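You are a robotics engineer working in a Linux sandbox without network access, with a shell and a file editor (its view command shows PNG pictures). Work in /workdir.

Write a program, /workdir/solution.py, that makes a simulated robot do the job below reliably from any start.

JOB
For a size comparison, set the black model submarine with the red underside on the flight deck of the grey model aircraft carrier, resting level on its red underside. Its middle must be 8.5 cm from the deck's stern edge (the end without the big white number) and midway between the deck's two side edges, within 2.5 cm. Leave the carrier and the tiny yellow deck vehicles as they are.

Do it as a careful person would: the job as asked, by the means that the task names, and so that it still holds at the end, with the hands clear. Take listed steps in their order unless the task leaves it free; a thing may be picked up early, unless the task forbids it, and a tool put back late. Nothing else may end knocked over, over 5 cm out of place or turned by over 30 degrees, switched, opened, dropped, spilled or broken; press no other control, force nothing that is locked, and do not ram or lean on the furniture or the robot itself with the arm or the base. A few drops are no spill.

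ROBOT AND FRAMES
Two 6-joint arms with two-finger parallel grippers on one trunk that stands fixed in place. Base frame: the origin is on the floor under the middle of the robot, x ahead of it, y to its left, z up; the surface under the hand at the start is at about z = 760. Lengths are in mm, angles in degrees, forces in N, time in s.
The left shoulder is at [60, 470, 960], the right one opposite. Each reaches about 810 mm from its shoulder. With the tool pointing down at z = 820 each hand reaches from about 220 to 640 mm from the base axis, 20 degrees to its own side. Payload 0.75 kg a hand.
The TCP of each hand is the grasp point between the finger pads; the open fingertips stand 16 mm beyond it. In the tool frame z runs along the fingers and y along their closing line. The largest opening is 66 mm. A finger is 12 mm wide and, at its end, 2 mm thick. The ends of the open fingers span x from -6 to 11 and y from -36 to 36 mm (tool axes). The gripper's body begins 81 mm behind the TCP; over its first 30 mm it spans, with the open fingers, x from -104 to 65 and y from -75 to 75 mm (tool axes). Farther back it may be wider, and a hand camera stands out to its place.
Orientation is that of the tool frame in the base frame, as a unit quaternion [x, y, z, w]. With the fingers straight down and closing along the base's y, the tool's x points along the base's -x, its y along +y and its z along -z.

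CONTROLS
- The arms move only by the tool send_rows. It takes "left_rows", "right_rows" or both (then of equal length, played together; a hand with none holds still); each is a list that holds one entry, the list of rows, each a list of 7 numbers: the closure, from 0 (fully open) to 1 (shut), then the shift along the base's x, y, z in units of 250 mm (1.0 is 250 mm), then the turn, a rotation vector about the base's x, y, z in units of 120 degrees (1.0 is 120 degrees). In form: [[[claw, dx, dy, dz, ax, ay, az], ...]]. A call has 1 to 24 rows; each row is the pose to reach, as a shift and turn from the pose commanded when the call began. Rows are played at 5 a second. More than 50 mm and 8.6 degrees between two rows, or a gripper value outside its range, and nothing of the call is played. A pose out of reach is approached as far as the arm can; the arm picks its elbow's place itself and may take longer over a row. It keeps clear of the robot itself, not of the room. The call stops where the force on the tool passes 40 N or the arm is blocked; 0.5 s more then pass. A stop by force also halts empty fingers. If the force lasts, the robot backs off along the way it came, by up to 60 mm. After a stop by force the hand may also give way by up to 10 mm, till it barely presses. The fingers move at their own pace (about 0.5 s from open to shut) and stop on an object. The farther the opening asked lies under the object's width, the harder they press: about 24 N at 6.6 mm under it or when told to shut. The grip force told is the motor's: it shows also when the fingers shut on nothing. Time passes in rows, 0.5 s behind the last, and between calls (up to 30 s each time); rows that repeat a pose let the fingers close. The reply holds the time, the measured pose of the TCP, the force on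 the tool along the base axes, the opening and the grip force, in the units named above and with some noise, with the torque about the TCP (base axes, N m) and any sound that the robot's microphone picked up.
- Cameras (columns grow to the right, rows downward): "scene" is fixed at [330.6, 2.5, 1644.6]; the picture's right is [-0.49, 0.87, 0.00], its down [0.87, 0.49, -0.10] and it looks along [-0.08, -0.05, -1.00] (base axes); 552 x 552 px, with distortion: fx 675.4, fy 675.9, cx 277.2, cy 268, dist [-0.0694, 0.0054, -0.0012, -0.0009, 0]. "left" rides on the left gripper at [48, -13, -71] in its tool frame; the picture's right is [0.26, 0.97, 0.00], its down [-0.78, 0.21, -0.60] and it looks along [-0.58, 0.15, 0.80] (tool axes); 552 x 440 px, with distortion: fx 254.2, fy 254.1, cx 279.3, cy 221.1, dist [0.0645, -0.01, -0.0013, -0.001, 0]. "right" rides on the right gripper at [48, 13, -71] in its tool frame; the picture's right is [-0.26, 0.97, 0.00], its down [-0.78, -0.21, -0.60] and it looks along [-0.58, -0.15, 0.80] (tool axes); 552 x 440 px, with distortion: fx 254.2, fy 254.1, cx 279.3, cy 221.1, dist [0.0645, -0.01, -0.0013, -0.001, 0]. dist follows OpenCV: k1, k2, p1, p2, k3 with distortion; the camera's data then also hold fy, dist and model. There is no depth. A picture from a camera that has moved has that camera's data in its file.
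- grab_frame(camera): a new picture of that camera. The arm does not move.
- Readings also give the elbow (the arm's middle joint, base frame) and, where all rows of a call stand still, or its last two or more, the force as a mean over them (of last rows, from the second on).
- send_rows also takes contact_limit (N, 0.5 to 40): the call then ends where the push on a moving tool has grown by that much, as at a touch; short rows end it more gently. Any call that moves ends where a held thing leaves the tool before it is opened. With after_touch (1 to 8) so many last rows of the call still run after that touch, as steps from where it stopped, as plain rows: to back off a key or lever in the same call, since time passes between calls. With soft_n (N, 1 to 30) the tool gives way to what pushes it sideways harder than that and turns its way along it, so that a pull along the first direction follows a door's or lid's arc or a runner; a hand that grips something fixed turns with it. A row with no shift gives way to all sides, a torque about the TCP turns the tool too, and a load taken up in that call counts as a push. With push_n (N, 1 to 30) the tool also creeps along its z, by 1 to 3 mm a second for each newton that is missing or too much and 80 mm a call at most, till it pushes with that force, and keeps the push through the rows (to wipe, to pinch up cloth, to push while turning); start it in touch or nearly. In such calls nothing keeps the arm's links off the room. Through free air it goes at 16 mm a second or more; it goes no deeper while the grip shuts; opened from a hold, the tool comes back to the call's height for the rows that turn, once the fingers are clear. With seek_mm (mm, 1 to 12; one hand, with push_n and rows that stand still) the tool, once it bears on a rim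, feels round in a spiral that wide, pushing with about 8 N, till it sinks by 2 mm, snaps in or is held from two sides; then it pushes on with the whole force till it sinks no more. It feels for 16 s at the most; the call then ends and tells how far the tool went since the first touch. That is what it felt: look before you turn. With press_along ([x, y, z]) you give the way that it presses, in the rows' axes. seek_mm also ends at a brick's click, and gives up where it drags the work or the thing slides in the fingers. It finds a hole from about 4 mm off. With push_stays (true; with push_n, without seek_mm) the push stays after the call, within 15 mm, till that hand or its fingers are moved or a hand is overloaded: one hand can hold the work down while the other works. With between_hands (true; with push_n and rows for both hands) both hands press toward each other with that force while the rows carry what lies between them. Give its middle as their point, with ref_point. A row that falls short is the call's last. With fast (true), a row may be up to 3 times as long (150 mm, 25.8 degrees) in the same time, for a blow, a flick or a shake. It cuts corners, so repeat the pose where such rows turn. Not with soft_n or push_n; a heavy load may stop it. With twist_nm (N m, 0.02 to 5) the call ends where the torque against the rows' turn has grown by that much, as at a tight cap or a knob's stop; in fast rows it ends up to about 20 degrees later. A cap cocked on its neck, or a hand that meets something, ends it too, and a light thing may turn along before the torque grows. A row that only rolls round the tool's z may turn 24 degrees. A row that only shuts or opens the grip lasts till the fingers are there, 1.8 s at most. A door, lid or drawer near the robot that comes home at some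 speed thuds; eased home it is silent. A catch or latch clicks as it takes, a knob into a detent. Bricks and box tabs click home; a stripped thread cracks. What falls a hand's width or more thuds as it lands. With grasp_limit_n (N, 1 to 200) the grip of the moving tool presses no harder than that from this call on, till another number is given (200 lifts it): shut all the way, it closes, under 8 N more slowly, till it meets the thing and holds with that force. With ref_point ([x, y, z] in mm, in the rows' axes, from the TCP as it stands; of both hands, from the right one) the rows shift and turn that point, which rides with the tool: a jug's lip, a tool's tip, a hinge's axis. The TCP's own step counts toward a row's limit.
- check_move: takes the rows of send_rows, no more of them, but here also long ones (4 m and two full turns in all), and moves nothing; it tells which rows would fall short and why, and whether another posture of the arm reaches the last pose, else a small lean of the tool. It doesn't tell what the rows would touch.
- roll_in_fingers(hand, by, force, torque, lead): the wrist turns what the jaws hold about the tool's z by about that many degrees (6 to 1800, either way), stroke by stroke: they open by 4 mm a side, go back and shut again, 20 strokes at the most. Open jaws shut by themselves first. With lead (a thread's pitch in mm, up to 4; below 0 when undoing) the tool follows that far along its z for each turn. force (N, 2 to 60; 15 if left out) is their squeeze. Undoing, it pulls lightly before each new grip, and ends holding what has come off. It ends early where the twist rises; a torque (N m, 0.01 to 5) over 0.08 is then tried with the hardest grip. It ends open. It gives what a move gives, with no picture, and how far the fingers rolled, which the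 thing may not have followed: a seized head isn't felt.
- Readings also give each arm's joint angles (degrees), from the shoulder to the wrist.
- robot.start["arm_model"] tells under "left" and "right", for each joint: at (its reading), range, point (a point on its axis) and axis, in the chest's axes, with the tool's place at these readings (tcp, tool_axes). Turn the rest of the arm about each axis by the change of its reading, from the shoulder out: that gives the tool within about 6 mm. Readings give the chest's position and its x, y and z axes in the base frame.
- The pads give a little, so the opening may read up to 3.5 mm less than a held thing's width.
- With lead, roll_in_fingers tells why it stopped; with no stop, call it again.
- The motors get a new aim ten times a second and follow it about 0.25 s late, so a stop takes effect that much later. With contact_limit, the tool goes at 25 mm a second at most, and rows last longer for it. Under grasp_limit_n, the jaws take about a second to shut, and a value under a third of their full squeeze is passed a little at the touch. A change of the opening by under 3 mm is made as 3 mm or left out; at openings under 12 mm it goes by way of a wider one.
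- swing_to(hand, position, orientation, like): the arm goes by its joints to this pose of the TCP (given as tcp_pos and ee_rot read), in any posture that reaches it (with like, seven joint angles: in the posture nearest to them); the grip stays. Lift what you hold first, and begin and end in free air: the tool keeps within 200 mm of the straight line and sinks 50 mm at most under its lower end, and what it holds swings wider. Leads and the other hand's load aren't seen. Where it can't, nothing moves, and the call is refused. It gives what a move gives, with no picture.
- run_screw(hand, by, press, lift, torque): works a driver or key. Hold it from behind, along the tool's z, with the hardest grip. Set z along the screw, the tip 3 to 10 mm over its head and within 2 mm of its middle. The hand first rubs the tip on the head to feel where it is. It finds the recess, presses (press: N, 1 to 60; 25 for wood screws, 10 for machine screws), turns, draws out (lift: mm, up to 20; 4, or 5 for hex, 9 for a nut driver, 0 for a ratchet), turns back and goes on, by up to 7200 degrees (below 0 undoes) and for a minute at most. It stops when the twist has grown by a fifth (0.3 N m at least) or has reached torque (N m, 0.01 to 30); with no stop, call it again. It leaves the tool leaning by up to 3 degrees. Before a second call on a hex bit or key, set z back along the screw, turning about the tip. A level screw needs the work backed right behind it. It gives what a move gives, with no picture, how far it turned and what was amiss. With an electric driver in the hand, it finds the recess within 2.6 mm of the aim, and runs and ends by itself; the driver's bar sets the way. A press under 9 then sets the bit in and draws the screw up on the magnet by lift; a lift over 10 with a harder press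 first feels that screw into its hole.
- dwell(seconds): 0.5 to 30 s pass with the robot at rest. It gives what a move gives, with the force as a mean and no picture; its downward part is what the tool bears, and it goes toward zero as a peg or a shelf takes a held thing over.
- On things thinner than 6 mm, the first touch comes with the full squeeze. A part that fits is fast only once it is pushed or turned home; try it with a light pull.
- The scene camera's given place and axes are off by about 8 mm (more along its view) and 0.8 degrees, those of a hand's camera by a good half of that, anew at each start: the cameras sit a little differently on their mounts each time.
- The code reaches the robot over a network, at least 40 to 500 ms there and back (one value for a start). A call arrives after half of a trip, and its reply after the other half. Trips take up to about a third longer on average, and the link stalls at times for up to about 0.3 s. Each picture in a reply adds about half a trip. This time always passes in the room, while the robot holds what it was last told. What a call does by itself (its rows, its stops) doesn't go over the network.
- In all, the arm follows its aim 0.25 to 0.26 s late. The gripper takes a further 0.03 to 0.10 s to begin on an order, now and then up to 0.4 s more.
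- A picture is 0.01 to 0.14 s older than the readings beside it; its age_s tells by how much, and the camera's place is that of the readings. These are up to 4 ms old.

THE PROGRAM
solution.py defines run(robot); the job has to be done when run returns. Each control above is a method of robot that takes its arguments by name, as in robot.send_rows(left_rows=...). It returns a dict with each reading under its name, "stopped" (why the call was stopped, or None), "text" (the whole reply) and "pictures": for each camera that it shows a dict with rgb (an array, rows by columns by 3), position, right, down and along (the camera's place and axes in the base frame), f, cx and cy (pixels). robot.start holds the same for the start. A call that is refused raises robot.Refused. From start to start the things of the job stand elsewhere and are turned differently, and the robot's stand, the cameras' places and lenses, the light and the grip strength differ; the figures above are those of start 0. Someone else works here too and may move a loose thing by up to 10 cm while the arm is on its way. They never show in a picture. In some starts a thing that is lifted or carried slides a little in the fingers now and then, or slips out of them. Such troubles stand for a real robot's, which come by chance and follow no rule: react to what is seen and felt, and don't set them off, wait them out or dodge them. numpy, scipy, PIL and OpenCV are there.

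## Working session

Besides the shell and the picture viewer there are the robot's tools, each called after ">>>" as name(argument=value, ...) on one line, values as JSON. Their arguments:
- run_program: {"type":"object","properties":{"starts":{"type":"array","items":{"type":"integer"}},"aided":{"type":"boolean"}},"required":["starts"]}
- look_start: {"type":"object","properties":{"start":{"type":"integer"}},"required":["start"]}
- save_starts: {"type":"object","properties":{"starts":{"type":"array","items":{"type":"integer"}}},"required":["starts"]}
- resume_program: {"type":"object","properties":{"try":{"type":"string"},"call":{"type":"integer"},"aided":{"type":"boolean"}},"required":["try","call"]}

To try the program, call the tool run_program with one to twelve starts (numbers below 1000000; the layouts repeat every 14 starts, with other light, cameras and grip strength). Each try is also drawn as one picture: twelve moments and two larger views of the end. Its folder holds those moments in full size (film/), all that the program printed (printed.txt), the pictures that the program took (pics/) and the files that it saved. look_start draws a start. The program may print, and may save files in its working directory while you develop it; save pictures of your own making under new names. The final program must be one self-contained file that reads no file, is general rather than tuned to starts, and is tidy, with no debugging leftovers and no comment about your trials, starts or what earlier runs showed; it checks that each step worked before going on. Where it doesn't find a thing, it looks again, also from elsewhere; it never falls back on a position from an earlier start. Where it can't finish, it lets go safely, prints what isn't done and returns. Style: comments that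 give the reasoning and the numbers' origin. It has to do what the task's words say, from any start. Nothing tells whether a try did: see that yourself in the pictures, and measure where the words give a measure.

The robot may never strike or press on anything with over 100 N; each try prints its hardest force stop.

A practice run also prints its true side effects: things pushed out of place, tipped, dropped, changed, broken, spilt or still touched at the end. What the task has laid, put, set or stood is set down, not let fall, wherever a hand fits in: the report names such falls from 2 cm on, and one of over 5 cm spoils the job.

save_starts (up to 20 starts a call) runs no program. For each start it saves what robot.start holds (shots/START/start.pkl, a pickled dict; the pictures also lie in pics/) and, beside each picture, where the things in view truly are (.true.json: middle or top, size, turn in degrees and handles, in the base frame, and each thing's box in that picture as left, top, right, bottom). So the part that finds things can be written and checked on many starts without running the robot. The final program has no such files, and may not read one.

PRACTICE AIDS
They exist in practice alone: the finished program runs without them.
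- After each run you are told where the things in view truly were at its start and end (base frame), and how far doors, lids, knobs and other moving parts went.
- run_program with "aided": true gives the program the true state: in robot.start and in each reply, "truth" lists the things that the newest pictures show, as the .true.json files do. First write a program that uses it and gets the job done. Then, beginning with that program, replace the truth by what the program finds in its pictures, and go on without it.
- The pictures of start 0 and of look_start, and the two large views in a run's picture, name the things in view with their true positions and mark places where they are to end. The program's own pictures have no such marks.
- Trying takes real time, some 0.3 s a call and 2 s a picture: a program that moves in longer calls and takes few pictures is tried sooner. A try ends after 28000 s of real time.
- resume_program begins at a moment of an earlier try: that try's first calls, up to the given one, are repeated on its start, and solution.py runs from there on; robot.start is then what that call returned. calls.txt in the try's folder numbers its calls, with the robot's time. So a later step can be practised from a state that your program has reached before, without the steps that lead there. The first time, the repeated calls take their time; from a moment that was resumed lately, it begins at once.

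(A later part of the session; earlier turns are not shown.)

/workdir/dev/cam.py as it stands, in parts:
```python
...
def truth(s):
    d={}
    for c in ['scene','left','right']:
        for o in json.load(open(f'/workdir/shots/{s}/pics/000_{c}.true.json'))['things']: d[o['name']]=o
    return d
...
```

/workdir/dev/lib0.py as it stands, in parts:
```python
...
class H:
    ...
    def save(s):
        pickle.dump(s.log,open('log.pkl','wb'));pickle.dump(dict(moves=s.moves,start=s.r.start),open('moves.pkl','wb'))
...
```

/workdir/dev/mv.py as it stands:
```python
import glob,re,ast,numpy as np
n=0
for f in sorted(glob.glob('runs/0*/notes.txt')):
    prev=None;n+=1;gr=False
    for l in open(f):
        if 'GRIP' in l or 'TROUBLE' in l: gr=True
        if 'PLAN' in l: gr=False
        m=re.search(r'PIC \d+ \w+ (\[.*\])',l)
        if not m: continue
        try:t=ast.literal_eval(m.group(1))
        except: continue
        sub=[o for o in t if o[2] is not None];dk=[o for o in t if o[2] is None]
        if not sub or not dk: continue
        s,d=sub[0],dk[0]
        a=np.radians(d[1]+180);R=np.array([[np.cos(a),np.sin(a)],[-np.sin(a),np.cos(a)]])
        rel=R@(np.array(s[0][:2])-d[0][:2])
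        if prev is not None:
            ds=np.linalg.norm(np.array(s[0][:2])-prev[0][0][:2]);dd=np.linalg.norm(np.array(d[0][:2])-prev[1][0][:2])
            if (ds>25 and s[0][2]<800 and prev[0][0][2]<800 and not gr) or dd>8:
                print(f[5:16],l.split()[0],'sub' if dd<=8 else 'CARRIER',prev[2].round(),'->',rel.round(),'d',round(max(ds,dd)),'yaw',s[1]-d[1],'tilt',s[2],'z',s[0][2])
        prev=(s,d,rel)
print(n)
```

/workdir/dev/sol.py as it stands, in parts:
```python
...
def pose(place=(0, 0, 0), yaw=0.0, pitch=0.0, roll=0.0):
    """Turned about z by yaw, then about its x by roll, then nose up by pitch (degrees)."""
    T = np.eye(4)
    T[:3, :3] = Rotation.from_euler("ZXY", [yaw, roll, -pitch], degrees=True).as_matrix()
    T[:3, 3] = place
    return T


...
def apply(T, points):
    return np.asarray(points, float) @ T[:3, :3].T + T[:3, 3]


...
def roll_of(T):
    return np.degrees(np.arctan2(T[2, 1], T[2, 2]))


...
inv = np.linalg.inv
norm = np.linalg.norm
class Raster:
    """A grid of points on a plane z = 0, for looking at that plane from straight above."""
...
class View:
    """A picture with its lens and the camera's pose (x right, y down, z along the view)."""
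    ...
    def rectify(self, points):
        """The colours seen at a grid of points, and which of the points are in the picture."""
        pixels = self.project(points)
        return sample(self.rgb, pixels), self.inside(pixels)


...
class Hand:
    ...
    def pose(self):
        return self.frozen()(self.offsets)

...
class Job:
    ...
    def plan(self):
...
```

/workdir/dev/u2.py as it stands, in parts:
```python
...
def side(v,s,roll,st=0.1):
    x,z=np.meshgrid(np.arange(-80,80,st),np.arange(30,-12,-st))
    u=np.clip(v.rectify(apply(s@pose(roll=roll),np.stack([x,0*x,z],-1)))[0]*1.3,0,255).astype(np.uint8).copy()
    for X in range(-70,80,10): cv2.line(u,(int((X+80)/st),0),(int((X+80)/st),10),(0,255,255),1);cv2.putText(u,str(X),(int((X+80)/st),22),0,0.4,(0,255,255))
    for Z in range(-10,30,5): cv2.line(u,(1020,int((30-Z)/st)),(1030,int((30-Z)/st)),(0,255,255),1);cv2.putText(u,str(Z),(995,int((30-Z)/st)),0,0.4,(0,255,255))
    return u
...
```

>>> run_program(starts=[112,113,114,115,116,117,118,119,120,121,122,123], aided=true)

```text
start 112: the program ran to its end; ended at 184 s after 84 calls; force stops 0; side effects: none; picture: runs/021_start112/film.png
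truly, at the start (base frame, mm): model submarine middle [299.0, -15.0, 777.0], turned 90.0 degrees; aft flight deck top [462.0, -15.0, 842.0], turned 90.0 degrees; tiny crash crane middle [477.0, -188.0, 852.0], turned 90.0 degrees; model aircraft carrier middle [464.0, -204.0, 856.0], turned 90.0 degrees; tiny tow tractor middle [461.0, -238.0, 847.0], turned 90.0 degrees; tiny tow tractor middle [478.0, -244.0, 847.0], turned 90.0 degrees; tiny fire truck middle [474.0, -272.0, 849.0], turned 90.0 degrees; wooden display base middle [449.0, -219.0, 775.0], turned 90.0 degrees; aircraft sprue middle [576.0, -256.0, 778.0], turned 90.0 degrees; tiny mid-size delta jet middle [555.0, -309.0, 786.0], turned 90.0 degrees; tiny folded-wing radar plane middle [595.0, -203.0, 772.0], turned 90.0 degrees; sanding stick middle [569.0, -252.0, 761.0], turned 90.0 degrees; plain light sprue rod middle [571.0, 59.0, 764.0], turned 90.0 degrees; history plaque middle [524.0, -361.0, 786.0], turned 90.0 degrees; thick dark runner with an end pin middle [569.0, 12.0, 765.0], turned 90.0 degrees; light runner with three pins middle [582.0, 45.0, 765.0], turned 90.0 degrees
truly, at the end (base frame, mm): model submarine middle [463.0, -13.0, 859.0], turned 90.0 degrees; aft flight deck top [462.0, -15.0, 842.0], turned 90.0 degrees; turntable platter middle [410.0, -715.0, 810.0], turned to -0.0 degrees (shut 0.0, open 360.0); display turntable middle [434.0, -715.0, 775.0], turned 90.0 degrees; turntable switch middle [513.0, -725.0, 795.0], slid to 0.0 (shut 0.0, open 10.0); sprue stub middle [472.0, -282.0, 848.0], turned 90.0 degrees; tiny fire truck middle [474.0, -272.0, 849.0], turned 90.0 degrees; history plaque middle [524.0, -361.0, 786.0], turned 90.0 degrees; dial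 middle [580.0, 410.0, 808.0], turned to 0.0 degrees (shut 0.0, open 355.0); tiny tow tractor middle [461.0, -238.0, 847.0], turned 90.0 degrees; tiny tow tractor middle [478.0, -244.0, 847.0], turned 90.0 degrees; masking tape middle [600.0, 550.0, 772.0], turned 90.0 degrees
truly, parts that move: booklet cover turns from 0 (shut) to 180 (open) degrees: -0 at the start, -0 to -0 on the way, -0 at the end; dial turns from 0 (shut) to 355 (open) degrees: 0 at the start, 0 to 0 on the way, 0 at the end; turntable platter turns from 0 (shut) to 360 (open) degrees: -0 at the start, -0 to -0 on the way, -0 at the end; turntable switch slides from 0 (shut) to 10 (open) mm: 0 at the start, 0 to 0 on the way, 0 at the end
Done: the submarine rests on the aft flight deck.

start 113: the program ran to its end; ended at 167 s after 77 calls; force stops 0; side effects: none; picture: runs/021_start113/film.png
truly, at the start (base frame, mm): model submarine middle [343.0, 159.0, 777.0], turned 135.0 degrees; aft flight deck top [373.0, 351.0, 842.0], turned 135.0 degrees; model aircraft carrier middle [508.0, 219.0, 856.0], turned 135.0 degrees; tiny tow tractor middle [530.0, 193.0, 847.0], turned 135.0 degrees; tiny crash crane middle [506.0, 239.0, 852.0], turned 135.0 degrees; tiny tow tractor middle [546.0, 200.0, 847.0], turned 135.0 degrees; tiny fire truck middle [563.0, 178.0, 849.0], turned 135.0 degrees; sprue stub middle [568.0, 170.0, 848.0], turned 135.0 degrees; wooden display base middle [508.0, 199.0, 775.0], turned 135.0 degrees; plain light sprue rod middle [397.0, 481.0, 764.0], turned 135.0 degrees; thick dark runner with an end pin middle [429.0, 447.0, 765.0], turned 135.0 degrees; light runner with three pins middle [415.0, 479.0, 765.0], turned 135.0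 degrees; dark T-shaped runner middle [449.0, 441.0, 765.0], turned 135.0 degrees; long light runner with a short branch middle [440.0, 468.0, 765.0], turned 135.0 degrees; thin dark sprue rod middle [437.0, 487.0, 764.0], turned 138.0 degrees; long light runner with a long branch middle [452.0, 471.0, 765.0], turned 135.0 degrees
truly, at the end (base frame, mm): model submarine middle [373.0, 357.0, 859.0], turned 136.0 degrees; aft flight deck top [373.0, 351.0, 842.0], turned 135.0 degrees; plain light sprue rod middle [397.0, 481.0, 764.0], turned 135.0 degrees; light runner with three pins middle [415.0, 479.0, 765.0], turned 135.0 degrees; booklet cover middle [436.0, 534.0, 763.0], turned to -0.0 degrees (shut 0.0, open 180.0); instruction booklet middle [436.0, 534.0, 761.0], turned 134.0 degrees; stubby thick light offcut middle [440.0, 493.0, 765.0], turned 135.0 degrees; thin dark sprue rod middle [437.0, 487.0, 764.0], turned 138.0 degrees; long light runner with a short branch middle [440.0, 468.0, 765.0], turned 135.0 degrees; dial middle [156.0, 735.0, 808.0], turned to 0.0 degrees (shut 0.0, open 355.0); thick dark runner with an end pin middle [429.0, 447.0, 765.0], turned 135.0 degrees; long light runner with a long branch middle [452.0, 471.0, 765.0], turned 135.0 degrees; thin dark sprue rod middle [455.0, 476.0, 764.0], turned 135.0 degrees; very thin light sprue rod middle [445.0, 454.0, 764.0], turned 135.0 degrees; short light pinned offcut middle [460.0, 459.0, 764.0], turned 135.0 degrees; dark T-shaped runner middle [449.0, 441.0, 765.0], turned 135.0 degrees
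truly, parts that move: booklet cover turns from 0 (shut) to 180 (open) degrees: -0 at the start, -0 to -0 on the way, -0 at the end; dial turns from 0 (shut) to 355 (open) degrees: 0 at the start, 0 to 0 on the way, 0 at the end
Done: the submarine rests on the aft flight deck.

start 114: the program ran to its end; ended at 256 s after 110 calls; force stops 0; side effects: none; picture: runs/021_start114/film.png
truly, at the start (base frame, mm): model submarine middle [391.0, -162.0, 777.0], turned 90.0 degrees; aft flight deck top [562.0, -15.0, 842.0], turned 90.0 degrees; tiny tow tractor middle [561.0, -238.0, 847.0], turned 90.0 degrees; tiny crash crane middle [577.0, -188.0, 852.0], turned 90.0 degrees; model aircraft carrier middle [564.0, -204.0, 856.0], turned 90.0 degrees; tiny tow tractor middle [578.0, -244.0, 847.0], turned 90.0 degrees; tiny fire truck middle [574.0, -272.0, 849.0], turned 90.0 degrees; sprue stub middle [572.0, -282.0, 848.0], turned 90.0 degrees; wooden display base middle [549.0, -219.0, 775.0], turned 90.0 degrees; ship nameplate middle [634.0, -207.0, 786.0], turned 90.0 degrees; tiny wide-winged bomber middle [652.0, -220.0, 788.0], turned 90.0 degrees; thick dark runner with an end pin middle [669.0, 12.0, 765.0], turned 90.0 degrees; plain light sprue rod middle [671.0, 59.0, 764.0], turned 90.0 degrees; light runner with three pins middle [682.0, 45.0, 765.0], turned 90.0 degrees; tiny swept-wing attack jet middle [655.0, -278.0, 786.0], turned 89.0 degrees; dark T-shaped runner middle [679.0, -5.0, 765.0], turned 90.0 degrees
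truly, at the end (base frame, mm): model submarine middle [562.0, -14.0, 859.0], turned 110.0 degrees; aft flight deck top [562.0, -15.0, 842.0], turned 90.0 degrees; turntable platter middle [510.0, -715.0, 810.0], turned to -0.0 degrees (shut 0.0, open 360.0); display turntable middle [534.0, -715.0, 775.0], turned 90.0 degrees
truly, parts that move: turntable platter turns from 0 (shut) to 360 (open) degrees: -0 at the start, -0 to -0 on the way, -0 at the end; turntable switch slides from 0 (shut) to 10 (open) mm: 0 at the start, 0 to 0 on the way, 0 at the end; booklet cover turns from 0 (shut) to 180 (open) degrees: -0 at the start, -0 to -0 on the way, -0 at the end
Done: the submarine rests on the aft flight deck.

start 115: the program ran to its end; ended at 178 s after 87 calls; force stops 0; side effects: none; picture: runs/021_start115/film.png
truly, at the start (base frame, mm): model submarine middle [346.0, 49.0, 777.0], turned 90.0 degrees; aft flight deck top [512.0, 35.0, 842.0], turned 90.0 degrees; model aircraft carrier middle [514.0, -154.0, 856.0], turned 90.0 degrees; tiny crash crane middle [527.0, -138.0, 852.0], turned 90.0 degrees; tiny tow tractor middle [511.0, -188.0, 847.0], turned 90.0 degrees; tiny tow tractor middle [528.0, -194.0, 847.0], turned 90.0 degrees; tiny fire truck middle [524.0, -222.0, 849.0], turned 90.0 degrees; sprue stub middle [522.0, -231.0, 848.0], turned 90.0 degrees; wooden display base middle [500.0, -169.0, 775.0], turned 90.0 degrees; aircraft sprue middle [626.0, -206.0, 778.0], turned 90.0 degrees; sanding stick middle [619.0, -202.0, 761.0], turned 90.0 degrees; history plaque middle [574.0, -311.0, 786.0], turned 90.0 degrees; thick dark runner with an end pin middle [619.0, 63.0, 765.0], turned 90.0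 degrees; dark T-shaped runner middle [629.0, 45.0, 765.0], turned 90.0 degrees; sprue corner middle [653.0, -12.0, 762.0], turned 90.0 degrees; plain light sprue rod middle [621.0, 110.0, 764.0], turned 90.0 degrees
truly, at the end (base frame, mm): model submarine middle [516.0, 37.0, 859.0], turned 90.0 degrees; aft flight deck top [512.0, 35.0, 842.0], turned 90.0 degrees; turntable platter middle [460.0, -665.0, 810.0], turned to -0.0 degrees (shut 0.0, open 360.0); display turntable middle [484.0, -665.0, 775.0], turned 90.0 degrees; turntable switch middle [563.0, -675.0, 795.0], slid to 0.0 (shut 0.0, open 10.0); mixer cup middle [425.0, -895.0, 821.0], turned to -0.0 degrees (shut 0.0, open 360.0)
truly, parts that move: turntable platter turns from 0 (shut) to 360 (open) degrees: -0 at the start, -0 to -0 on the way, -0 at the end; dial turns from 0 (shut) to 355 (open) degrees: 0 at the start, 0 to 0 on the way, 0 at the end; booklet cover turns from 0 (shut) to 180 (open) degrees: -0 at the start, -0 to -0 on the way, -0 at the end; turntable switch slides from 0 (shut) to 10 (open) mm: 0 at the start, 0 to 0 on the way, 0 at the end; mixer cup turns from 0 (shut) to 360 (open) degrees: -0 at the start, -0 to -0 on the way, -0 at the end
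Done: the submarine rests on the aft flight deck.

start 116: the program ran to its end; ended at 164 s after 77 calls; force stops 0; side effects: none; picture: runs/021_start116/film.png
truly, at the start (base frame, mm): model submarine middle [300.0, 157.0, 777.0], turned 135.0 degrees; aft flight deck top [373.0, 351.0, 842.0], turned 135.0 degrees; tiny crash crane middle [506.0, 239.0, 852.0], turned 135.0 degrees; thick dark runner with an end pin middle [429.0, 447.0, 765.0], turned 135.0 degrees; plain light sprue rod middle [397.0, 481.0, 764.0], turned 135.0 degrees; dark T-shaped runner middle [449.0, 441.0, 765.0], turned 135.0 degrees; light runner with three pins middle [415.0, 479.0, 765.0], turned 135.0 degrees; long light runner with a short branch middle [440.0, 468.0, 765.0], turned 135.0 degrees; long light runner with a long branch middle [452.0, 471.0, 765.0], turned 135.0 degrees; short light pinned offcut middle [460.0, 459.0, 764.0], turned 135.0 degrees; thin dark sprue rod middle [437.0, 487.0, 764.0], turned 138.0 degrees; stubby thick light offcut middle [440.0, 493.0, 765.0], turned 135.0 degrees; thin dark sprue rod middle [455.0, 476.0, 764.0], turned 135.0 degrees; model aircraft carrier middle [508.0, 219.0, 856.0], turned 135.0 degrees; sprue corner middle [506.0, 418.0, 762.0], turned 135.0 degrees; booklet cover middle [436.0, 534.0, 763.0], turned to -0.0 degrees (shut 0.0, open 180.0)
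truly, at the end (base frame, mm): model submarine middle [371.0, 354.0, 859.0], turned 135.0 degrees; aft flight deck top [373.0, 351.0, 842.0], turned 135.0 degrees; plain light sprue rod middle [397.0, 481.0, 764.0], turned 135.0 degrees; light runner with three pins middle [415.0, 479.0, 765.0], turned 135.0 degrees; booklet cover middle [436.0, 534.0, 763.0], turned to -0.0 degrees (shut 0.0, open 180.0); instruction booklet middle [436.0, 534.0, 761.0], turned 134.0 degrees; stubby thick light offcut middle [440.0, 493.0, 765.0], turned 135.0 degrees; thin dark sprue rod middle [437.0, 487.0, 764.0], turned 138.0 degrees; long light runner with a short branch middle [440.0, 468.0, 765.0], turned 135.0 degrees; dial middle [156.0, 735.0, 808.0], turned to 0.0 degrees (shut 0.0, open 355.0); thick dark runner with an end pin middle [429.0, 447.0, 765.0], turned 135.0 degrees; long light runner with a long branch middle [452.0, 471.0, 765.0], turned 135.0 degrees; thin dark sprue rod middle [455.0, 476.0, 764.0], turned 135.0 degrees; very thin light sprue rod middle [445.0, 454.0, 764.0], turned 135.0 degrees; short light pinned offcut middle [460.0, 459.0, 764.0], turned 135.0 degrees; dark T-shaped runner middle [449.0, 441.0, 765.0], turned 135.0 degrees
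truly, parts that move: booklet cover turns from 0 (shut) to 180 (open) degrees: -0 at the start, -0 to -0 on the way, -0 at the end; dial turns from 0 (shut) to 355 (open) degrees: 0 at the start, 0 to 0 on the way, 0 at the end
Done: the submarine rests on the aft flight deck.

start 117: the program ran to its end; ended at 188 s after 83 calls; force stops 0; side effects: none; picture: runs/021_start117/film.png
truly, at the start (base frame, mm): model submarine middle [387.0, -15.0, 777.0], turned 90.0 degrees; aft flight deck top [562.0, -15.0, 842.0], turned 90.0 degrees; model aircraft carrier middle [564.0, -204.0, 856.0], turned 90.0 degrees; tiny crash crane middle [577.0, -188.0, 852.0], turned 90.0 degrees; tiny tow tractor middle [561.0, -238.0, 847.0], turned 90.0 degrees; tiny tow tractor middle [578.0, -244.0, 847.0], turned 90.0 degrees; tiny fire truck middle [574.0, -272.0, 849.0], turned 90.0 degrees; sprue stub middle [572.0, -282.0, 848.0], turned 90.0 degrees; wooden display base middle [549.0, -219.0, 775.0], turned 90.0 degrees
truly, at the end (base frame, mm): model submarine middle [569.0, -13.0, 859.0], turned 110.0 degrees; aft flight deck top [562.0, -15.0, 842.0], turned 90.0 degrees; turntable platter middle [510.0, -715.0, 810.0], turned to -0.0 degrees (shut 0.0, open 360.0); display turntable middle [534.0, -715.0, 775.0], turned 90.0 degrees
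truly, parts that move: dial turns from 0 (shut) to 355 (open) degrees: 0 at the start, 0 to 0 on the way, 0 at the end; booklet cover turns from 0 (shut) to 180 (open) degrees: -0 at the start, -0 to -0 on the way, -0 at the end; turntable platter turns from 0 (shut) to 360 (open) degrees: -0 at the start, -0 to -0 on the way, -0 at the end
Done: the submarine rests on the aft flight deck.

start 118: the program ran to its end; ended at 205 s after 100 calls; force stops 0; side effects: none; picture: runs/021_start118/film.png
truly, at the start (base frame, mm): model submarine middle [371.0, -109.0, 777.0], turned 90.0 degrees; aft flight deck top [512.0, -15.0, 842.0], turned 90.0 degrees; tiny tow tractor middle [511.0, -238.0, 847.0], turned 90.0 degrees; tiny crash crane middle [527.0, -188.0, 852.0], turned 90.0 degrees; model aircraft carrier middle [514.0, -204.0, 856.0], turned 90.0 degrees; tiny tow tractor middle [528.0, -244.0, 847.0], turned 90.0 degrees; tiny fire truck middle [524.0, -272.0, 849.0], turned 90.0 degrees; sprue stub middle [530.0, -252.0, 844.0], turned 90.0 degrees; sprue stub middle [522.0, -282.0, 848.0], turned 90.0 degrees; wooden display base middle [499.0, -219.0, 775.0], turned 90.0 degrees; ship nameplate middle [584.0, -207.0, 786.0], turned 90.0 degrees; tiny wide-winged bomber middle [602.0, -220.0, 788.0], turned 90.0 degrees; tiny swept-wing attack jet middle [605.0, -278.0, 786.0], turned 89.0 degrees; dark runner with a middle pin middle [613.0, -195.0, 765.0], turned 90.0 degrees; tiny mid-size delta jet middle [605.0, -309.0, 786.0], turned 90.0 degrees; history plaque middle [574.0, -361.0, 786.0], turned 90.0 degrees
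truly, at the end (base frame, mm): model submarine middle [514.0, -13.0, 859.0], turned 99.0 degrees; aft flight deck top [512.0, -15.0, 842.0], turned 90.0 degrees; turntable platter middle [460.0, -715.0, 810.0], turned to -0.0 degrees (shut 0.0, open 360.0); display turntable middle [484.0, -715.0, 775.0], turned 90.0 degrees; sprue stub middle [522.0, -282.0, 848.0], turned 90.0 degrees; turntable switch middle [563.0, -725.0, 795.0], slid to 0.0 (shut 0.0, open 10.0); tiny fire truck middle [524.0, -272.0, 849.0], turned 90.0 degrees
truly, parts that move: booklet cover turns from 0 (shut) to 180 (open) degrees: -0 at the start, -0 to -0 on the way, -0 at the end; turntable platter turns from 0 (shut) to 360 (open) degrees: -0 at the start, -0 to -0 on the way, -0 at the end; turntable switch slides from 0 (shut) to 10 (open) mm: 0 at the start, 0 to 0 on the way, 0 at the end
Done: the submarine rests on the aft flight deck.

start 119: the program ran to its end; ended at 194 s after 90 calls; force stops 0; side effects: none; picture: runs/021_start119/film.png
truly, at the start (base frame, mm): model submarine middle [338.0, -88.0, 777.0], turned 90.0 degrees; aft flight deck top [512.0, 35.0, 842.0], turned 90.0 degrees; tiny tow tractor middle [511.0, -188.0, 847.0], turned 90.0 degrees; tiny crash crane middle [527.0, -138.0, 852.0], turned 90.0 degrees; model aircraft carrier middle [514.0, -154.0, 856.0], turned 90.0 degrees; tiny tow tractor middle [528.0, -194.0, 847.0], turned 90.0 degrees; tiny fire truck middle [524.0, -222.0, 849.0], turned 90.0 degrees; sprue stub middle [522.0, -232.0, 848.0], turned 90.0 degrees; wooden display base middle [499.0, -169.0, 775.0], turned 90.0 degrees; ship nameplate middle [584.0, -157.0, 786.0], turned 90.0 degrees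; tiny wide-winged bomber middle [602.0, -170.0, 788.0], turned 90.0 degrees; tiny swept-wing attack jet middle [605.0, -228.0, 786.0], turned 89.0 degrees; history plaque middle [574.0, -311.0, 786.0], turned 90.0 degrees; tiny mid-size delta jet middle [605.0, -259.0, 786.0], turned 90.0 degrees; dark runner with a middle pin middle [613.0, -145.0, 765.0], turned 90.0 degrees; aircraft sprue middle [626.0, -206.0, 778.0], turned 90.0 degrees
truly, at the end (base frame, mm): model submarine middle [516.0, 35.0, 859.0], turned 89.0 degrees; aft flight deck top [512.0, 35.0, 842.0], turned 90.0 degrees; turntable platter middle [460.0, -665.0, 810.0], turned to -0.0 degrees (shut 0.0, open 360.0); display turntable middle [484.0, -665.0, 775.0], turned 90.0 degrees; turntable switch middle [563.0, -675.0, 795.0], slid to 0.0 (shut 0.0, open 10.0); mixer cup middle [425.0, -895.0, 821.0], turned to -0.0 degrees (shut 0.0, open 360.0)
truly, parts that move: turntable platter turns from 0 (shut) to 360 (open) degrees: -0 at the start, -0 to -0 on the way, -0 at the end; booklet cover turns from 0 (shut) to 180 (open) degrees: -0 at the start, -0 to -0 on the way, -0 at the end; turntable switch slides from 0 (shut) to 10 (open) mm: 0 at the start, 0 to 0 on the way, 0 at the end; mixer cup turns from 0 (shut) to 360 (open) degrees: -0 at the start, -0 to -0 on the way, -0 at the end
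Done: the submarine rests on the aft flight deck.

start 120: the program ran to its end; ended at 228 s after 100 calls; force stops 0; side effects: none; picture: runs/021_start120/film.png
truly, at the start (base frame, mm): model submarine middle [304.0, 178.0, 777.0], turned 135.0 degrees; aft flight deck top [337.0, 387.0, 842.0], turned 135.0 degrees; tiny crash crane middle [470.0, 274.0, 852.0], turned 135.0 degrees; model aircraft carrier middle [473.0, 255.0, 856.0], turned 135.0 degrees; tiny tow tractor middle [494.0, 228.0, 847.0], turned 135.0 degrees; short dark pinned offcut middle [416.0, 451.0, 764.0], turned 135.0 degrees; thick dark runner with an end pin middle [394.0, 482.0, 765.0], turned 135.0 degrees; tiny tow tractor middle [510.0, 236.0, 847.0], turned 135.0 degrees; dark T-shaped runner middle [413.0, 477.0, 765.0], turned 135.0 degrees; plain light sprue rod middle [362.0, 516.0, 764.0], turned 135.0 degrees; light runner with three pins middle [380.0, 514.0, 765.0], turned 135.0 degrees; long light runner with a short branch middle [404.0, 504.0, 765.0], turned 135.0 degrees; short light pinned offcut middle [424.0, 494.0, 764.0], turned 135.0 degrees; long light runner with a long branch middle [417.0, 507.0, 765.0], turned 135.0 degrees; thin dark sprue rod middle [420.0, 511.0, 764.0], turned 135.0 degrees; thin dark sprue rod middle [401.0, 523.0, 764.0], turned 138.0 degrees
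truly, at the end (base frame, mm): model submarine middle [335.0, 392.0, 859.0], turned 135.0 degrees; aft flight deck top [337.0, 387.0, 842.0], turned 135.0 degrees; plain light sprue rod middle [362.0, 516.0, 764.0], turned 135.0 degrees; light runner with three pins middle [380.0, 514.0, 765.0], turned 135.0 degrees; booklet cover middle [401.0, 570.0, 763.0], turned to -0.0 degrees (shut 0.0, open 180.0); stubby thick light offcut middle [405.0, 529.0, 765.0], turned 135.0 degrees; thin dark sprue rod middle [401.0, 523.0, 764.0], turned 138.0 degrees; instruction booklet middle [401.0, 570.0, 761.0], turned 134.0 degrees; long light runner with a short branch middle [404.0, 504.0, 765.0], turned 135.0 degrees; thick dark runner with an end pin middle [394.0, 482.0, 765.0], turned 135.0 degrees; long light runner with a long branch middle [417.0, 507.0, 765.0], turned 135.0 degrees; thin dark sprue rod middle [420.0, 511.0, 764.0], turned 135.0 degrees; very thin light sprue rod middle [410.0, 489.0, 764.0], turned 135.0 degrees; dark T-shaped runner middle [413.0, 477.0, 765.0], turned 135.0 degrees; short light pinned offcut middle [424.0, 494.0, 764.0], turned 135.0 degrees; short dark pinned offcut middle [416.0, 451.0, 764.0], turned 135.0 degrees
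truly, parts that move: booklet cover turns from 0 (shut) to 180 (open) degrees: -0 at the start, -0 to -0 on the way, -0 at the end
Done: the submarine rests on the aft flight deck.

start 121: the program ran to its end; ended at 176 s after 79 calls; force stops 0; side effects: none; picture: runs/021_start121/film.png
truly, at the start (base frame, mm): model submarine middle [302.0, -21.0, 777.0], turned 90.0 degrees; aft flight deck top [462.0, -15.0, 842.0], turned 90.0 degrees; tiny crash crane middle [477.0, -188.0, 852.0], turned 90.0 degrees; model aircraft carrier middle [464.0, -204.0, 856.0], turned 90.0 degrees; tiny tow tractor middle [461.0, -238.0, 847.0], turned 90.0 degrees; tiny tow tractor middle [478.0, -244.0, 847.0], turned 90.0 degrees; tiny fire truck middle [474.0, -272.0, 849.0], turned 90.0 degrees; sprue stub middle [472.0, -282.0, 848.0], turned 90.0 degrees; wooden display base middle [449.0, -219.0, 775.0], turned 90.0 degrees; aircraft sprue middle [576.0, -256.0, 778.0], turned 90.0 degrees; tiny folded-wing radar plane middle [595.0, -203.0, 772.0], turned 90.0 degrees; sanding stick middle [569.0, -252.0, 761.0], turned 90.0 degrees; dark T-shaped runner middle [579.0, -5.0, 765.0], turned 90.0 degrees; thick dark runner with an end pin middle [569.0, 12.0, 765.0], turned 90.0 degrees; sprue corner middle [603.0, -63.0, 762.0], turned 90.0 degrees; tiny narrow delta jet middle [603.0, -236.0, 769.0], turned 90.0 degrees
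truly, at the end (base frame, mm): model submarine middle [464.0, -14.0, 859.0], turned 91.0 degrees; aft flight deck top [462.0, -15.0, 842.0], turned 90.0 degrees; turntable platter middle [410.0, -715.0, 810.0], turned to -0.0 degrees (shut 0.0, open 360.0); display turntable middle [434.0, -715.0, 775.0], turned 90.0 degrees; turntable switch middle [513.0, -725.0, 795.0], slid to 0.0 (shut 0.0, open 10.0); tiny fire truck middle [474.0, -272.0, 849.0], turned 90.0 degrees; dial middle [580.0, 410.0, 808.0], turned to 0.0 degrees (shut 0.0, open 355.0); history plaque middle [524.0, -361.0, 786.0], turned 90.0 degrees; kitchen timer middle [580.0, 410.0, 777.0], turned 90.0 degrees
truly, parts that move: turntable switch slides from 0 (shut) to 10 (open) mm: 0 at the start, 0 to 0 on the way, 0 at the end; dial turns from 0 (shut) to 355 (open) degrees: 0 at the start, 0 to 0 on the way, 0 at the end; booklet cover turns from 0 (shut) to 180 (open) degrees: -0 at the start, -0 to -0 on the way, -0 at the end; turntable platter turns from 0 (shut) to 360 (open) degrees: -0 at the start, -0 to -0 on the way, -0 at the end
Done: the submarine rests on the aft flight deck.

start 122: the program ran to its end; ended at 235 s after 99 calls; force stops 0; side effects: none; picture: runs/021_start122/film.png
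truly, at the start (base frame, mm): model submarine middle [300.0, -76.0, 777.0], turned 90.0 degrees; aft flight deck top [462.0, 85.0, 842.0], turned 90.0 degrees; tiny tow tractor middle [461.0, -138.0, 847.0], turned 90.0 degrees; tiny tow tractor middle [478.0, -144.0, 847.0], turned 90.0 degrees; tiny fire truck middle [474.0, -172.0, 849.0], turned 90.0 degrees; tiny crash crane middle [477.0, -88.0, 852.0], turned 90.0 degrees; sprue stub middle [472.0, -182.0, 848.0], turned 90.0 degrees; sprue stub middle [480.0, -152.0, 844.0], turned 90.0 degrees; model aircraft carrier middle [464.0, -104.0, 856.0], turned 90.0 degrees; wooden display base middle [449.0, -119.0, 775.0], turned 90.0 degrees; plain light sprue rod middle [571.0, 159.0, 764.0], turned 90.0 degrees; thick dark runner with an end pin middle [569.0, 112.0, 765.0], turned 90.0 degrees; light runner with three pins middle [582.0, 145.0, 765.0], turned 90.0 degrees; dark T-shaped runner middle [579.0, 95.0, 765.0], turned 90.0 degrees; very thin light sprue rod middle [586.0, 106.0, 764.0], turned 90.0 degrees; long light runner with a short branch middle [592.0, 120.0, 765.0], turned 90.0 degrees
truly, at the end (base frame, mm): model submarine middle [464.0, 88.0, 859.0], turned 90.0 degrees; aft flight deck top [462.0, 85.0, 842.0], turned 90.0 degrees; turntable platter middle [410.0, -615.0, 810.0], turned to -0.0 degrees (shut 0.0, open 360.0); display turntable middle [434.0, -615.0, 775.0], turned 90.0 degrees; turntable switch middle [513.0, -625.0, 795.0], slid to 0.0 (shut 0.0, open 10.0); dial middle [580.0, 510.0, 808.0], turned to 0.0 degrees (shut 0.0, open 355.0); mixer cup middle [375.0, -845.0, 821.0], turned to -0.0 degrees (shut 0.0, open 360.0); kitchen timer middle [580.0,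 510.0, 777.0], turned 90.0 degrees; brush pot middle [550.0, -740.0, 807.0], turned 90.0 degrees; paint mixer middle [400.0, -850.0, 786.0], turned 90.0 degrees; masking tape middle [600.0, 650.0, 772.0], turned 90.0 degrees
truly, parts that move: dial turns from 0 (shut) to 355 (open) degrees: 0 at the start, 0 to 0 on the way, 0 at the end; turntable platter turns from 0 (shut) to 360 (open) degrees: -0 at the start, -0 to -0 on the way, -0 at the end; turntable switch slides from 0 (shut) to 10 (open) mm: 0 at the start, 0 to 0 on the way, 0 at the end; booklet cover turns from 0 (shut) to 180 (open) degrees: -0 at the start, -0 to -0 on the way, -0 at the end; mixer cup turns from 0 (shut) to 360 (open) degrees: -0 at the start, -0 to -0 on the way, -0 at the end
Done: the submarine rests on the aft flight deck.

start 123: the program ran to its end; ended at 188 s after 95 calls; force stops 0; side effects: none; picture: runs/021_start123/film.png
truly, at the start (base frame, mm): model submarine middle [336.0, -32.0, 777.0], turned 90.0 degrees; aft flight deck top [512.0, 35.0, 842.0], turned 90.0 degrees; tiny tow tractor middle [511.0, -188.0, 847.0], turned 90.0 degrees; tiny fire truck middle [524.0, -222.0, 849.0], turned 90.0 degrees; tiny tow tractor middle [528.0, -194.0, 847.0], turned 90.0 degrees; sprue stub middle [522.0, -232.0, 848.0], turned 90.0 degrees; sprue stub middle [530.0, -202.0, 844.0], turned 90.0 degrees; tiny crash crane middle [527.0, -138.0, 852.0], turned 90.0 degrees; model aircraft carrier middle [514.0, -154.0, 856.0], turned 90.0 degrees; wooden display base middle [499.0, -169.0, 775.0], turned 90.0 degrees; ship nameplate middle [584.0, -157.0, 786.0], turned 90.0 degrees; tiny wide-winged bomber middle [602.0, -170.0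, 788.0], turned 90.0 degrees; tiny swept-wing attack jet middle [605.0, -228.0, 786.0], turned 89.0 degrees; history plaque middle [574.0, -311.0, 786.0], turned 90.0 degrees; aircraft sprue middle [626.0, -206.0, 778.0], turned 90.0 degrees; dark runner with a middle pin middle [613.0, -145.0, 765.0], turned 90.0 degrees
truly, at the end (base frame, mm): model submarine middle [513.0, 38.0, 859.0], turned 90.0 degrees; aft flight deck top [512.0, 35.0, 842.0], turned 90.0 degrees; turntable platter middle [460.0, -665.0, 810.0], turned to -0.0 degrees (shut 0.0, open 360.0); display turntable middle [484.0, -665.0, 775.0], turned 90.0 degrees; turntable switch middle [563.0, -675.0, 795.0], slid to 0.0 (shut 0.0, open 10.0); mixer cup middle [425.0, -895.0, 821.0], turned to -0.0 degrees (shut 0.0, open 360.0)
truly, parts that move: turntable platter turns from 0 (shut) to 360 (open) degrees: -0 at the start, -0 to -0 on the way, -0 at the end; dial turns from 0 (shut) to 355 (open) degrees: 0 at the start, 0 to 0 on the way, 0 at the end; booklet cover turns from 0 (shut) to 180 (open) degrees: -0 at the start, -0 to -0 on the way, -0 at the end; turntable switch slides from 0 (shut) to 10 (open) mm: 0 at the start, 0 to 0 on the way, 0 at the end; mixer cup turns from 0 (shut) to 360 (open) degrees: -0 at the start, -0 to -0 on the way, -0 at the end
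Done: the submarine rests on the aft flight deck.
```

```bash
cd /workdir; python3 dev/brief.py runs/021_* | grep  "==\|result\|TROUBLE\|spot\|held" | cut -c1-150; python3 dev/mv.py | tail -4; grep -l "route None" runs/021*/notes.txt; grep -h "keel" runs/02[01]*/notes.txt | awk '{printf "%s/%s ", $3, $5}'; echo; cat dev/brief.py | head -40
```

```text
== runs/021_start112 Done: the submarine rests on the aft flight deck.
  167.4 result [0.1 -1.8 -0.7] 0.45   P19 463 -13 859 y90 t1 | 462 -15 842 y90
== runs/021_start113 Done: the submarine rests on the aft flight deck.
    111.3 held 0.93 3 17.3 [340.5 161.2 782.7] [-46.3 -4.9 -1.7] moved [-0.2 0.0 -2.1 3.4 3.2 0.1] P11 343 160 792 y135 t6 | 373 351 842 y135
    122.5 held 0.64 2 17.0 [260.7 243.5 881.2] [-45.6 -0.4 2.1] moved [0.3 -0.4 5.1 0.3 -4.9 -0.0] P13 263 242 882 y135 t10 | 373 351 842 y135
    128.8 held 0.84 3 17.0 [369.6 356.5 870.1] [-45.7 -10.5 -3.1] moved [-0.7 0.5 -9.0 3.2 9.7 0.3] P14 374 354 880 y135 t11 | 373 351 842 y135
  158.3 result [-2.3 1.3 -0.1] 0.17   P19 373 357 859 y136 t0 | 373 351 842 y135
== runs/021_start114 Done: the submarine rests on the aft flight deck.
    174.2 held 0.87 3 16.7 [384.3 -155.3 775.8] [-88.5 -7.7 8.3] moved [1.0 0.8 -5.6 6.9 6.5 0.5] P14 385 -154 786 y91 t13 | 562 -15 842 y90
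  234.3 result [1.4 -2.0 -0.6] -0.65   P22 562 -14 859 y110 t1 | 562 -15 842 y90
== runs/021_start115 Done: the submarine rests on the aft flight deck.
  162.3 result [0.3 1.6 -0.3] 1.49   P19 516 37 859 y90 t1 | 512 35 842 y90
== runs/021_start116 Done: the submarine rests on the aft flight deck.
  154.8 result [-1.3 -2.2 -0.1] -1.82   P19 371 354 859 y135 t0 | 373 351 842 y135
== runs/021_start117 Done: the submarine rests on the aft flight deck.
  168.4 result [-0.5 4.4 -0.9] 1.41   P19 569 -13 859 y110 t2 | 562 -15 842 y90
== runs/021_start118 Done: the submarine rests on the aft flight deck.
  188.2 result [-0.8 -0.3 -0.5] 0.32   P21 514 -13 859 y99 t2 | 512 -15 842 y90
== runs/021_start119 Done: the submarine rests on the aft flight deck.
  176.5 result [1.5 1.9 0.2] 2.36   P19 516 35 859 y89 t1 | 512 35 842 y90
== runs/021_start120 Done: the submarine rests on the aft flight deck.
  218.2 result [-4.2 -0.4 -0.4] 1.84   P24 335 392 859 y135 t1 | 337 387 842 y135
== runs/021_start121 Done: the submarine rests on the aft flight deck.
  158.2 result [0.4 -0.8 -0.0] -2.57   P19 464 -14 859 y91 t3 | 462 -15 842 y90
== runs/021_start122 Done: the submarine rests on the aft flight deck.
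  217.1 result [-0.8 -0.5 0.2] -0.88   P23 464 88 859 y90 t0 | 462 85 842 y90
== runs/021_start123 Done: the submarine rests on the aft flight deck.
  172.2 result [-1.3 -1.2 -0.5] -0.5   P22 513 38 859 y90 t0 | 512 35 842 y90
020_start10 86.0 sub [ 123. -174.] -> [  45. -193.] d 80 yaw 0.0 tilt 5 z 777.0
021_start12 87.3 sub [ 124. -171.] -> [ 176. -162.] d 52 yaw 0.0 tilt 21 z 777.0
021_start12 81.9 sub [  67. -176.] -> [ 148. -168.] d 81 yaw 0.0 tilt 7 z 777.0
92
9.4/11.98 12.9/15.64 8.78/10.43 12.18/13.74 13.41/15.0 9.52/9.93 9.41/12.34 7.18/13.89 8.1/7.7 9.91/13.25 10.36/9.78 11.76/16.23 10.36/10.7 7.38/16.61 12.39/10.17 8.88/11.09 9.34/10.24 11.67/13.64 10.01/11.71 10.24/12.32 8.81/11.64 7.47/9.92 8.49/12.66 8.68/7.2 
import sys,re
# compact account of a run: truth (when it changes) next to the main estimates
for run in sys.argv[1:]:
    print('==',run,open(run+'/printed.txt').read().strip()[-600:]);prev=None;miss=[]
    for l in open(run+'/notes.txt'):
        l=re.sub(r'\[ ','[',re.sub(' +',' ',l.strip()));w=l.split()
        if w[1]=='PIC':
            t=re.findall(r'\(\[(.*?)\], (\S+), (\S+)\)',l);cur=' | '.join(a.replace('.0','').replace(',','')+' y'+b.replace('.0','')+(' t'+c if c!='None' else '') for a,b,c in t);pic=w[2]
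        elif w[1]=='miss': miss.append(w[2])
        elif w[1]=='push': print(' ',l,'misses',' '.join(miss));miss=[]
        elif w[1] in ('GRIP','result','TROUBLE','PLAN','released,') or (w[1]=='go' and 'None' not in l) or (w[1]=='carrier' and ('False' in l or max(abs(float(x)) for x in re.findall(r'\[(.*?)\]',l)[0].split())>3)):
            print(' ',l[:150],'  P%s %s'%(pic,cur) if cur!=prev else '');prev=cur
        elif w[1]=='held' and (w[3]=='0' or float(w[2])<0.5 or max(abs(float(x)) for x in re.findall(r'\[(.*?)\]',l)[2].split())>2.5) and lastw!='opening': print('   ',l[:130],'P%s %s'%(pic,cur))
        elif w[1]=='spot' and (w[3]=='0' or float(w[2])<0.7): print('   ',l[:110],'P%s %s'%(pic,cur))
        if w[1]!='PIC': lastw=w[1]
```

View /workdir/runs/021_start117/film.png

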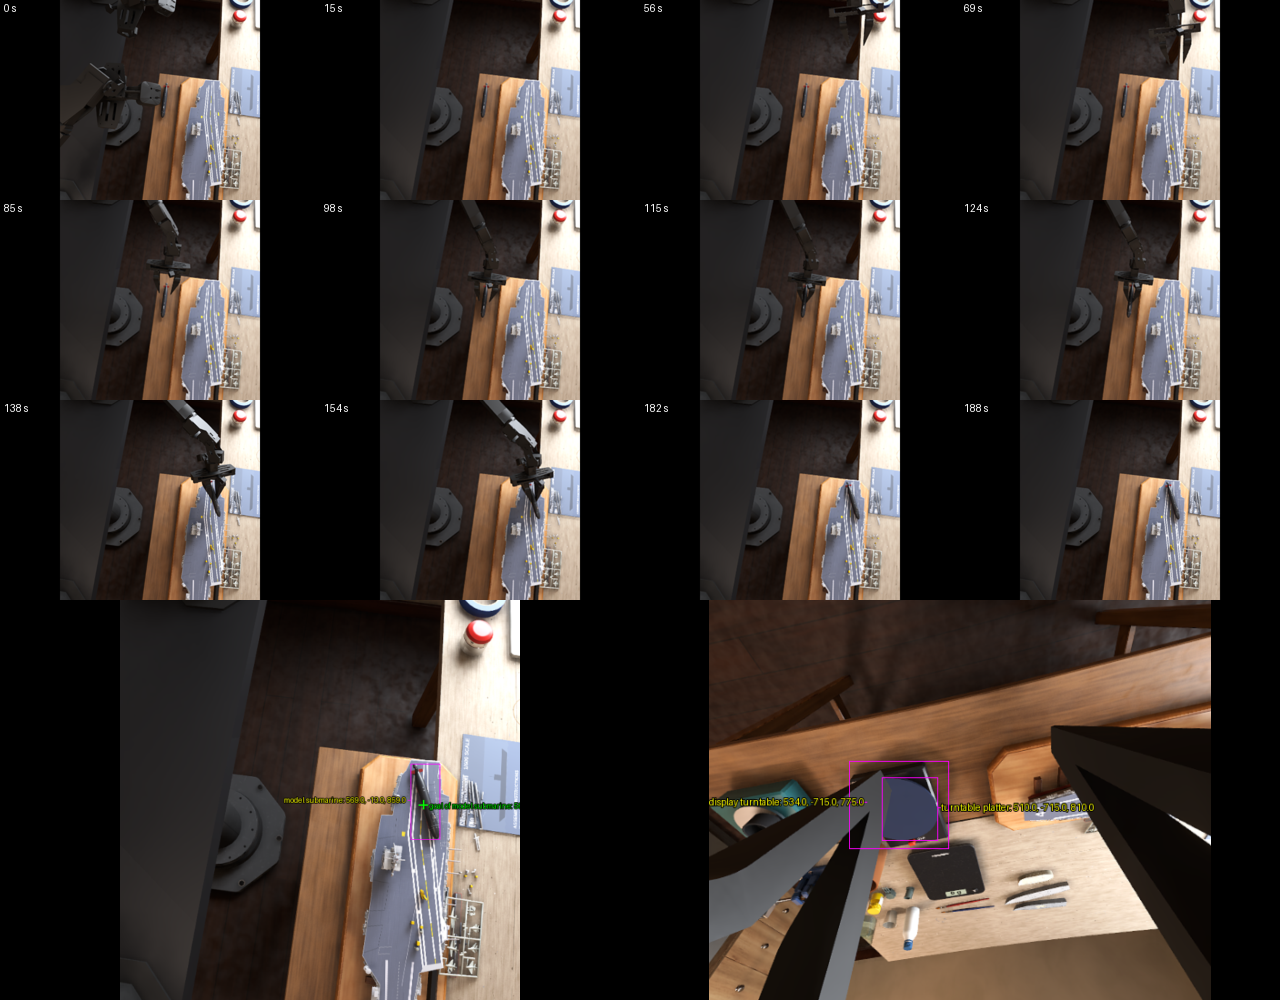

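```bash
cd /workdir; cat > dev/s1.py <<'EOF'
import sys,pickle;sys.path.insert(0,'/workdir/dev')
from sol import *
from PIL import Image
# rectify the plane y=0 of a strongly rolled hull: shows the sail's side
out=[]
for run,idx in (('019_start59',None),('018_start50',None)):
    log=pickle.load(open(f'runs/{run}/log.pkl','rb'))
    for i,e in enumerate(log):
        t=[o for o in (e['truth'] or []) if o['name']=='model submarine']
        if e['cam']!='scene' and t and t[0].get('tilt',0)>38 and e['job']['sub'] is not None and abs(roll_of(e['job']['sub']))>35:
            v=View(e['pic']);v.pose=e['pose'];s=e['job']['sub']
            if norm(v.eye-s[:3,3])>150: continue
            R=Raster(-10,80,-12,32,0.15);P=R.points[...,[0,2,1]]
            im=v.rectify(apply(s,P))[0][::-1]
            im=(255*(im/255)**0.5).astype(np.uint8).copy()
            for z in range(0,31,10): im[int((32-z)/0.15),::6]=(0,255,0)
            for x in range(0,80,10): im[::6,int((x+10)/0.15)]=(0,255,0)
            out.append(im);print(run,i,roll_of(s),norm(v.eye-s[:3,3]))
out=[out[k] for k in np.linspace(0,len(out)-1,4).astype(int)]
Image.fromarray(np.vstack([np.hstack(out[:2]),np.hstack(out[2:])])).save('dev/t.png')
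EOF
python3 dev/s1.py; python3 - <<'EOF'
import json,glob
f=glob.glob('/workdir/shots/0/pics/*scene*.true.json')[0]
for o in json.load(open(f)) if isinstance(json.load(open(f)),list) else json.load(open(f))['things']:
    if 'submarine' in o['name'] or 'display base' in o['name']: print(o)
EOF
```

```text
019_start59 26 -47.967699444971 119.9546969744526
019_start59 27 -48.254964649438726 93.84180309390612
018_start50 17 41.09244232271067 143.5146852755038
018_start50 18 43.36314036194091 112.51417620833152
018_start50 19 44.16946676917941 90.76800874402447
{'name': 'model submarine', 'centre': [299.0, -15.0, 777.0], 'size': [150.0, 24.0, 34.0], 'yaw': 90.0, 'tilt': 0, 'foot_top_z': [760.0, 794.0], 'box': [235, 279, 339, 340]}
```

View /workdir/dev/t.png

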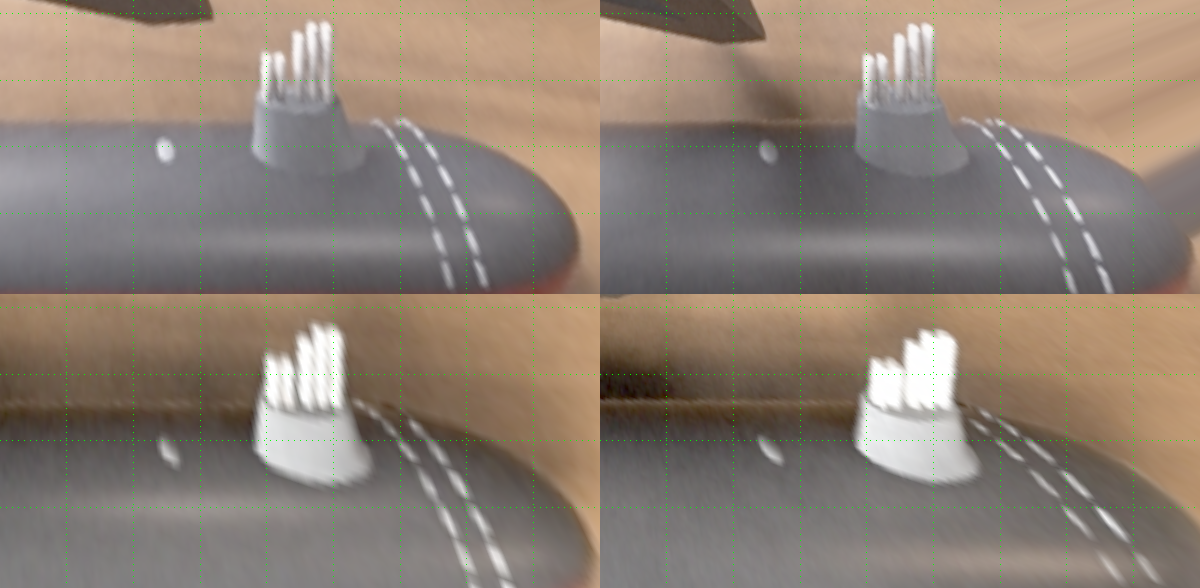

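```bash
cd /workdir; cat > dev/t5.py <<'EOF'
import sys,time,pickle;sys.path.insert(0,'/workdir/dev')
from sol import *
from cam import truth
import os;os.chdir('/tmp')
class R:pass
for s in map(int,sys.argv[1:]):
    r=R();r.start=pickle.load(open(f'/workdir/shots/{s}/start.pkl','rb'));T=truth(s);job=Job(r)
    deck=pose(T['aft flight deck']['top'],T['aft flight deck']['yaw']+180)
    x0=(inv(deck)@pose(T['model submarine']['centre']))[0,3]
    for dx in (-75,75):
      row=[]
      for y in (-131,-133,-135,-138,-142,-195):
        job.deck=deck;job.sub=deck@pose((x0+dx,y,-73));t=time.time()
        try:p=job.plan();row.append('%s%d/%d%s'%(p[0].hand.side[0],p[0].lean,p[0].opening,'R' if p[2][2,3]<800 else ''))
        except Trouble:row.append('--')
        row[-1]+='(%ds)'%(time.time()-t)
      print(s,round(x0+dx),*row,flush=True)
EOF
(OMP_NUM_THREADS=1 timeout 560 python3 dev/t5.py 0 1 6 > /tmp/a.txt &) ; OMP_NUM_THREADS=1 timeout 560 python3 dev/t5.py 2 13 8 > /tmp/b.txt; sleep 5; cat /tmp/a.txt /tmp/b.txt
```

```text
2 72 --(130s) --(125s) --(136s) l15/28(4s) l10/28(5s) l0/40(3s)
```

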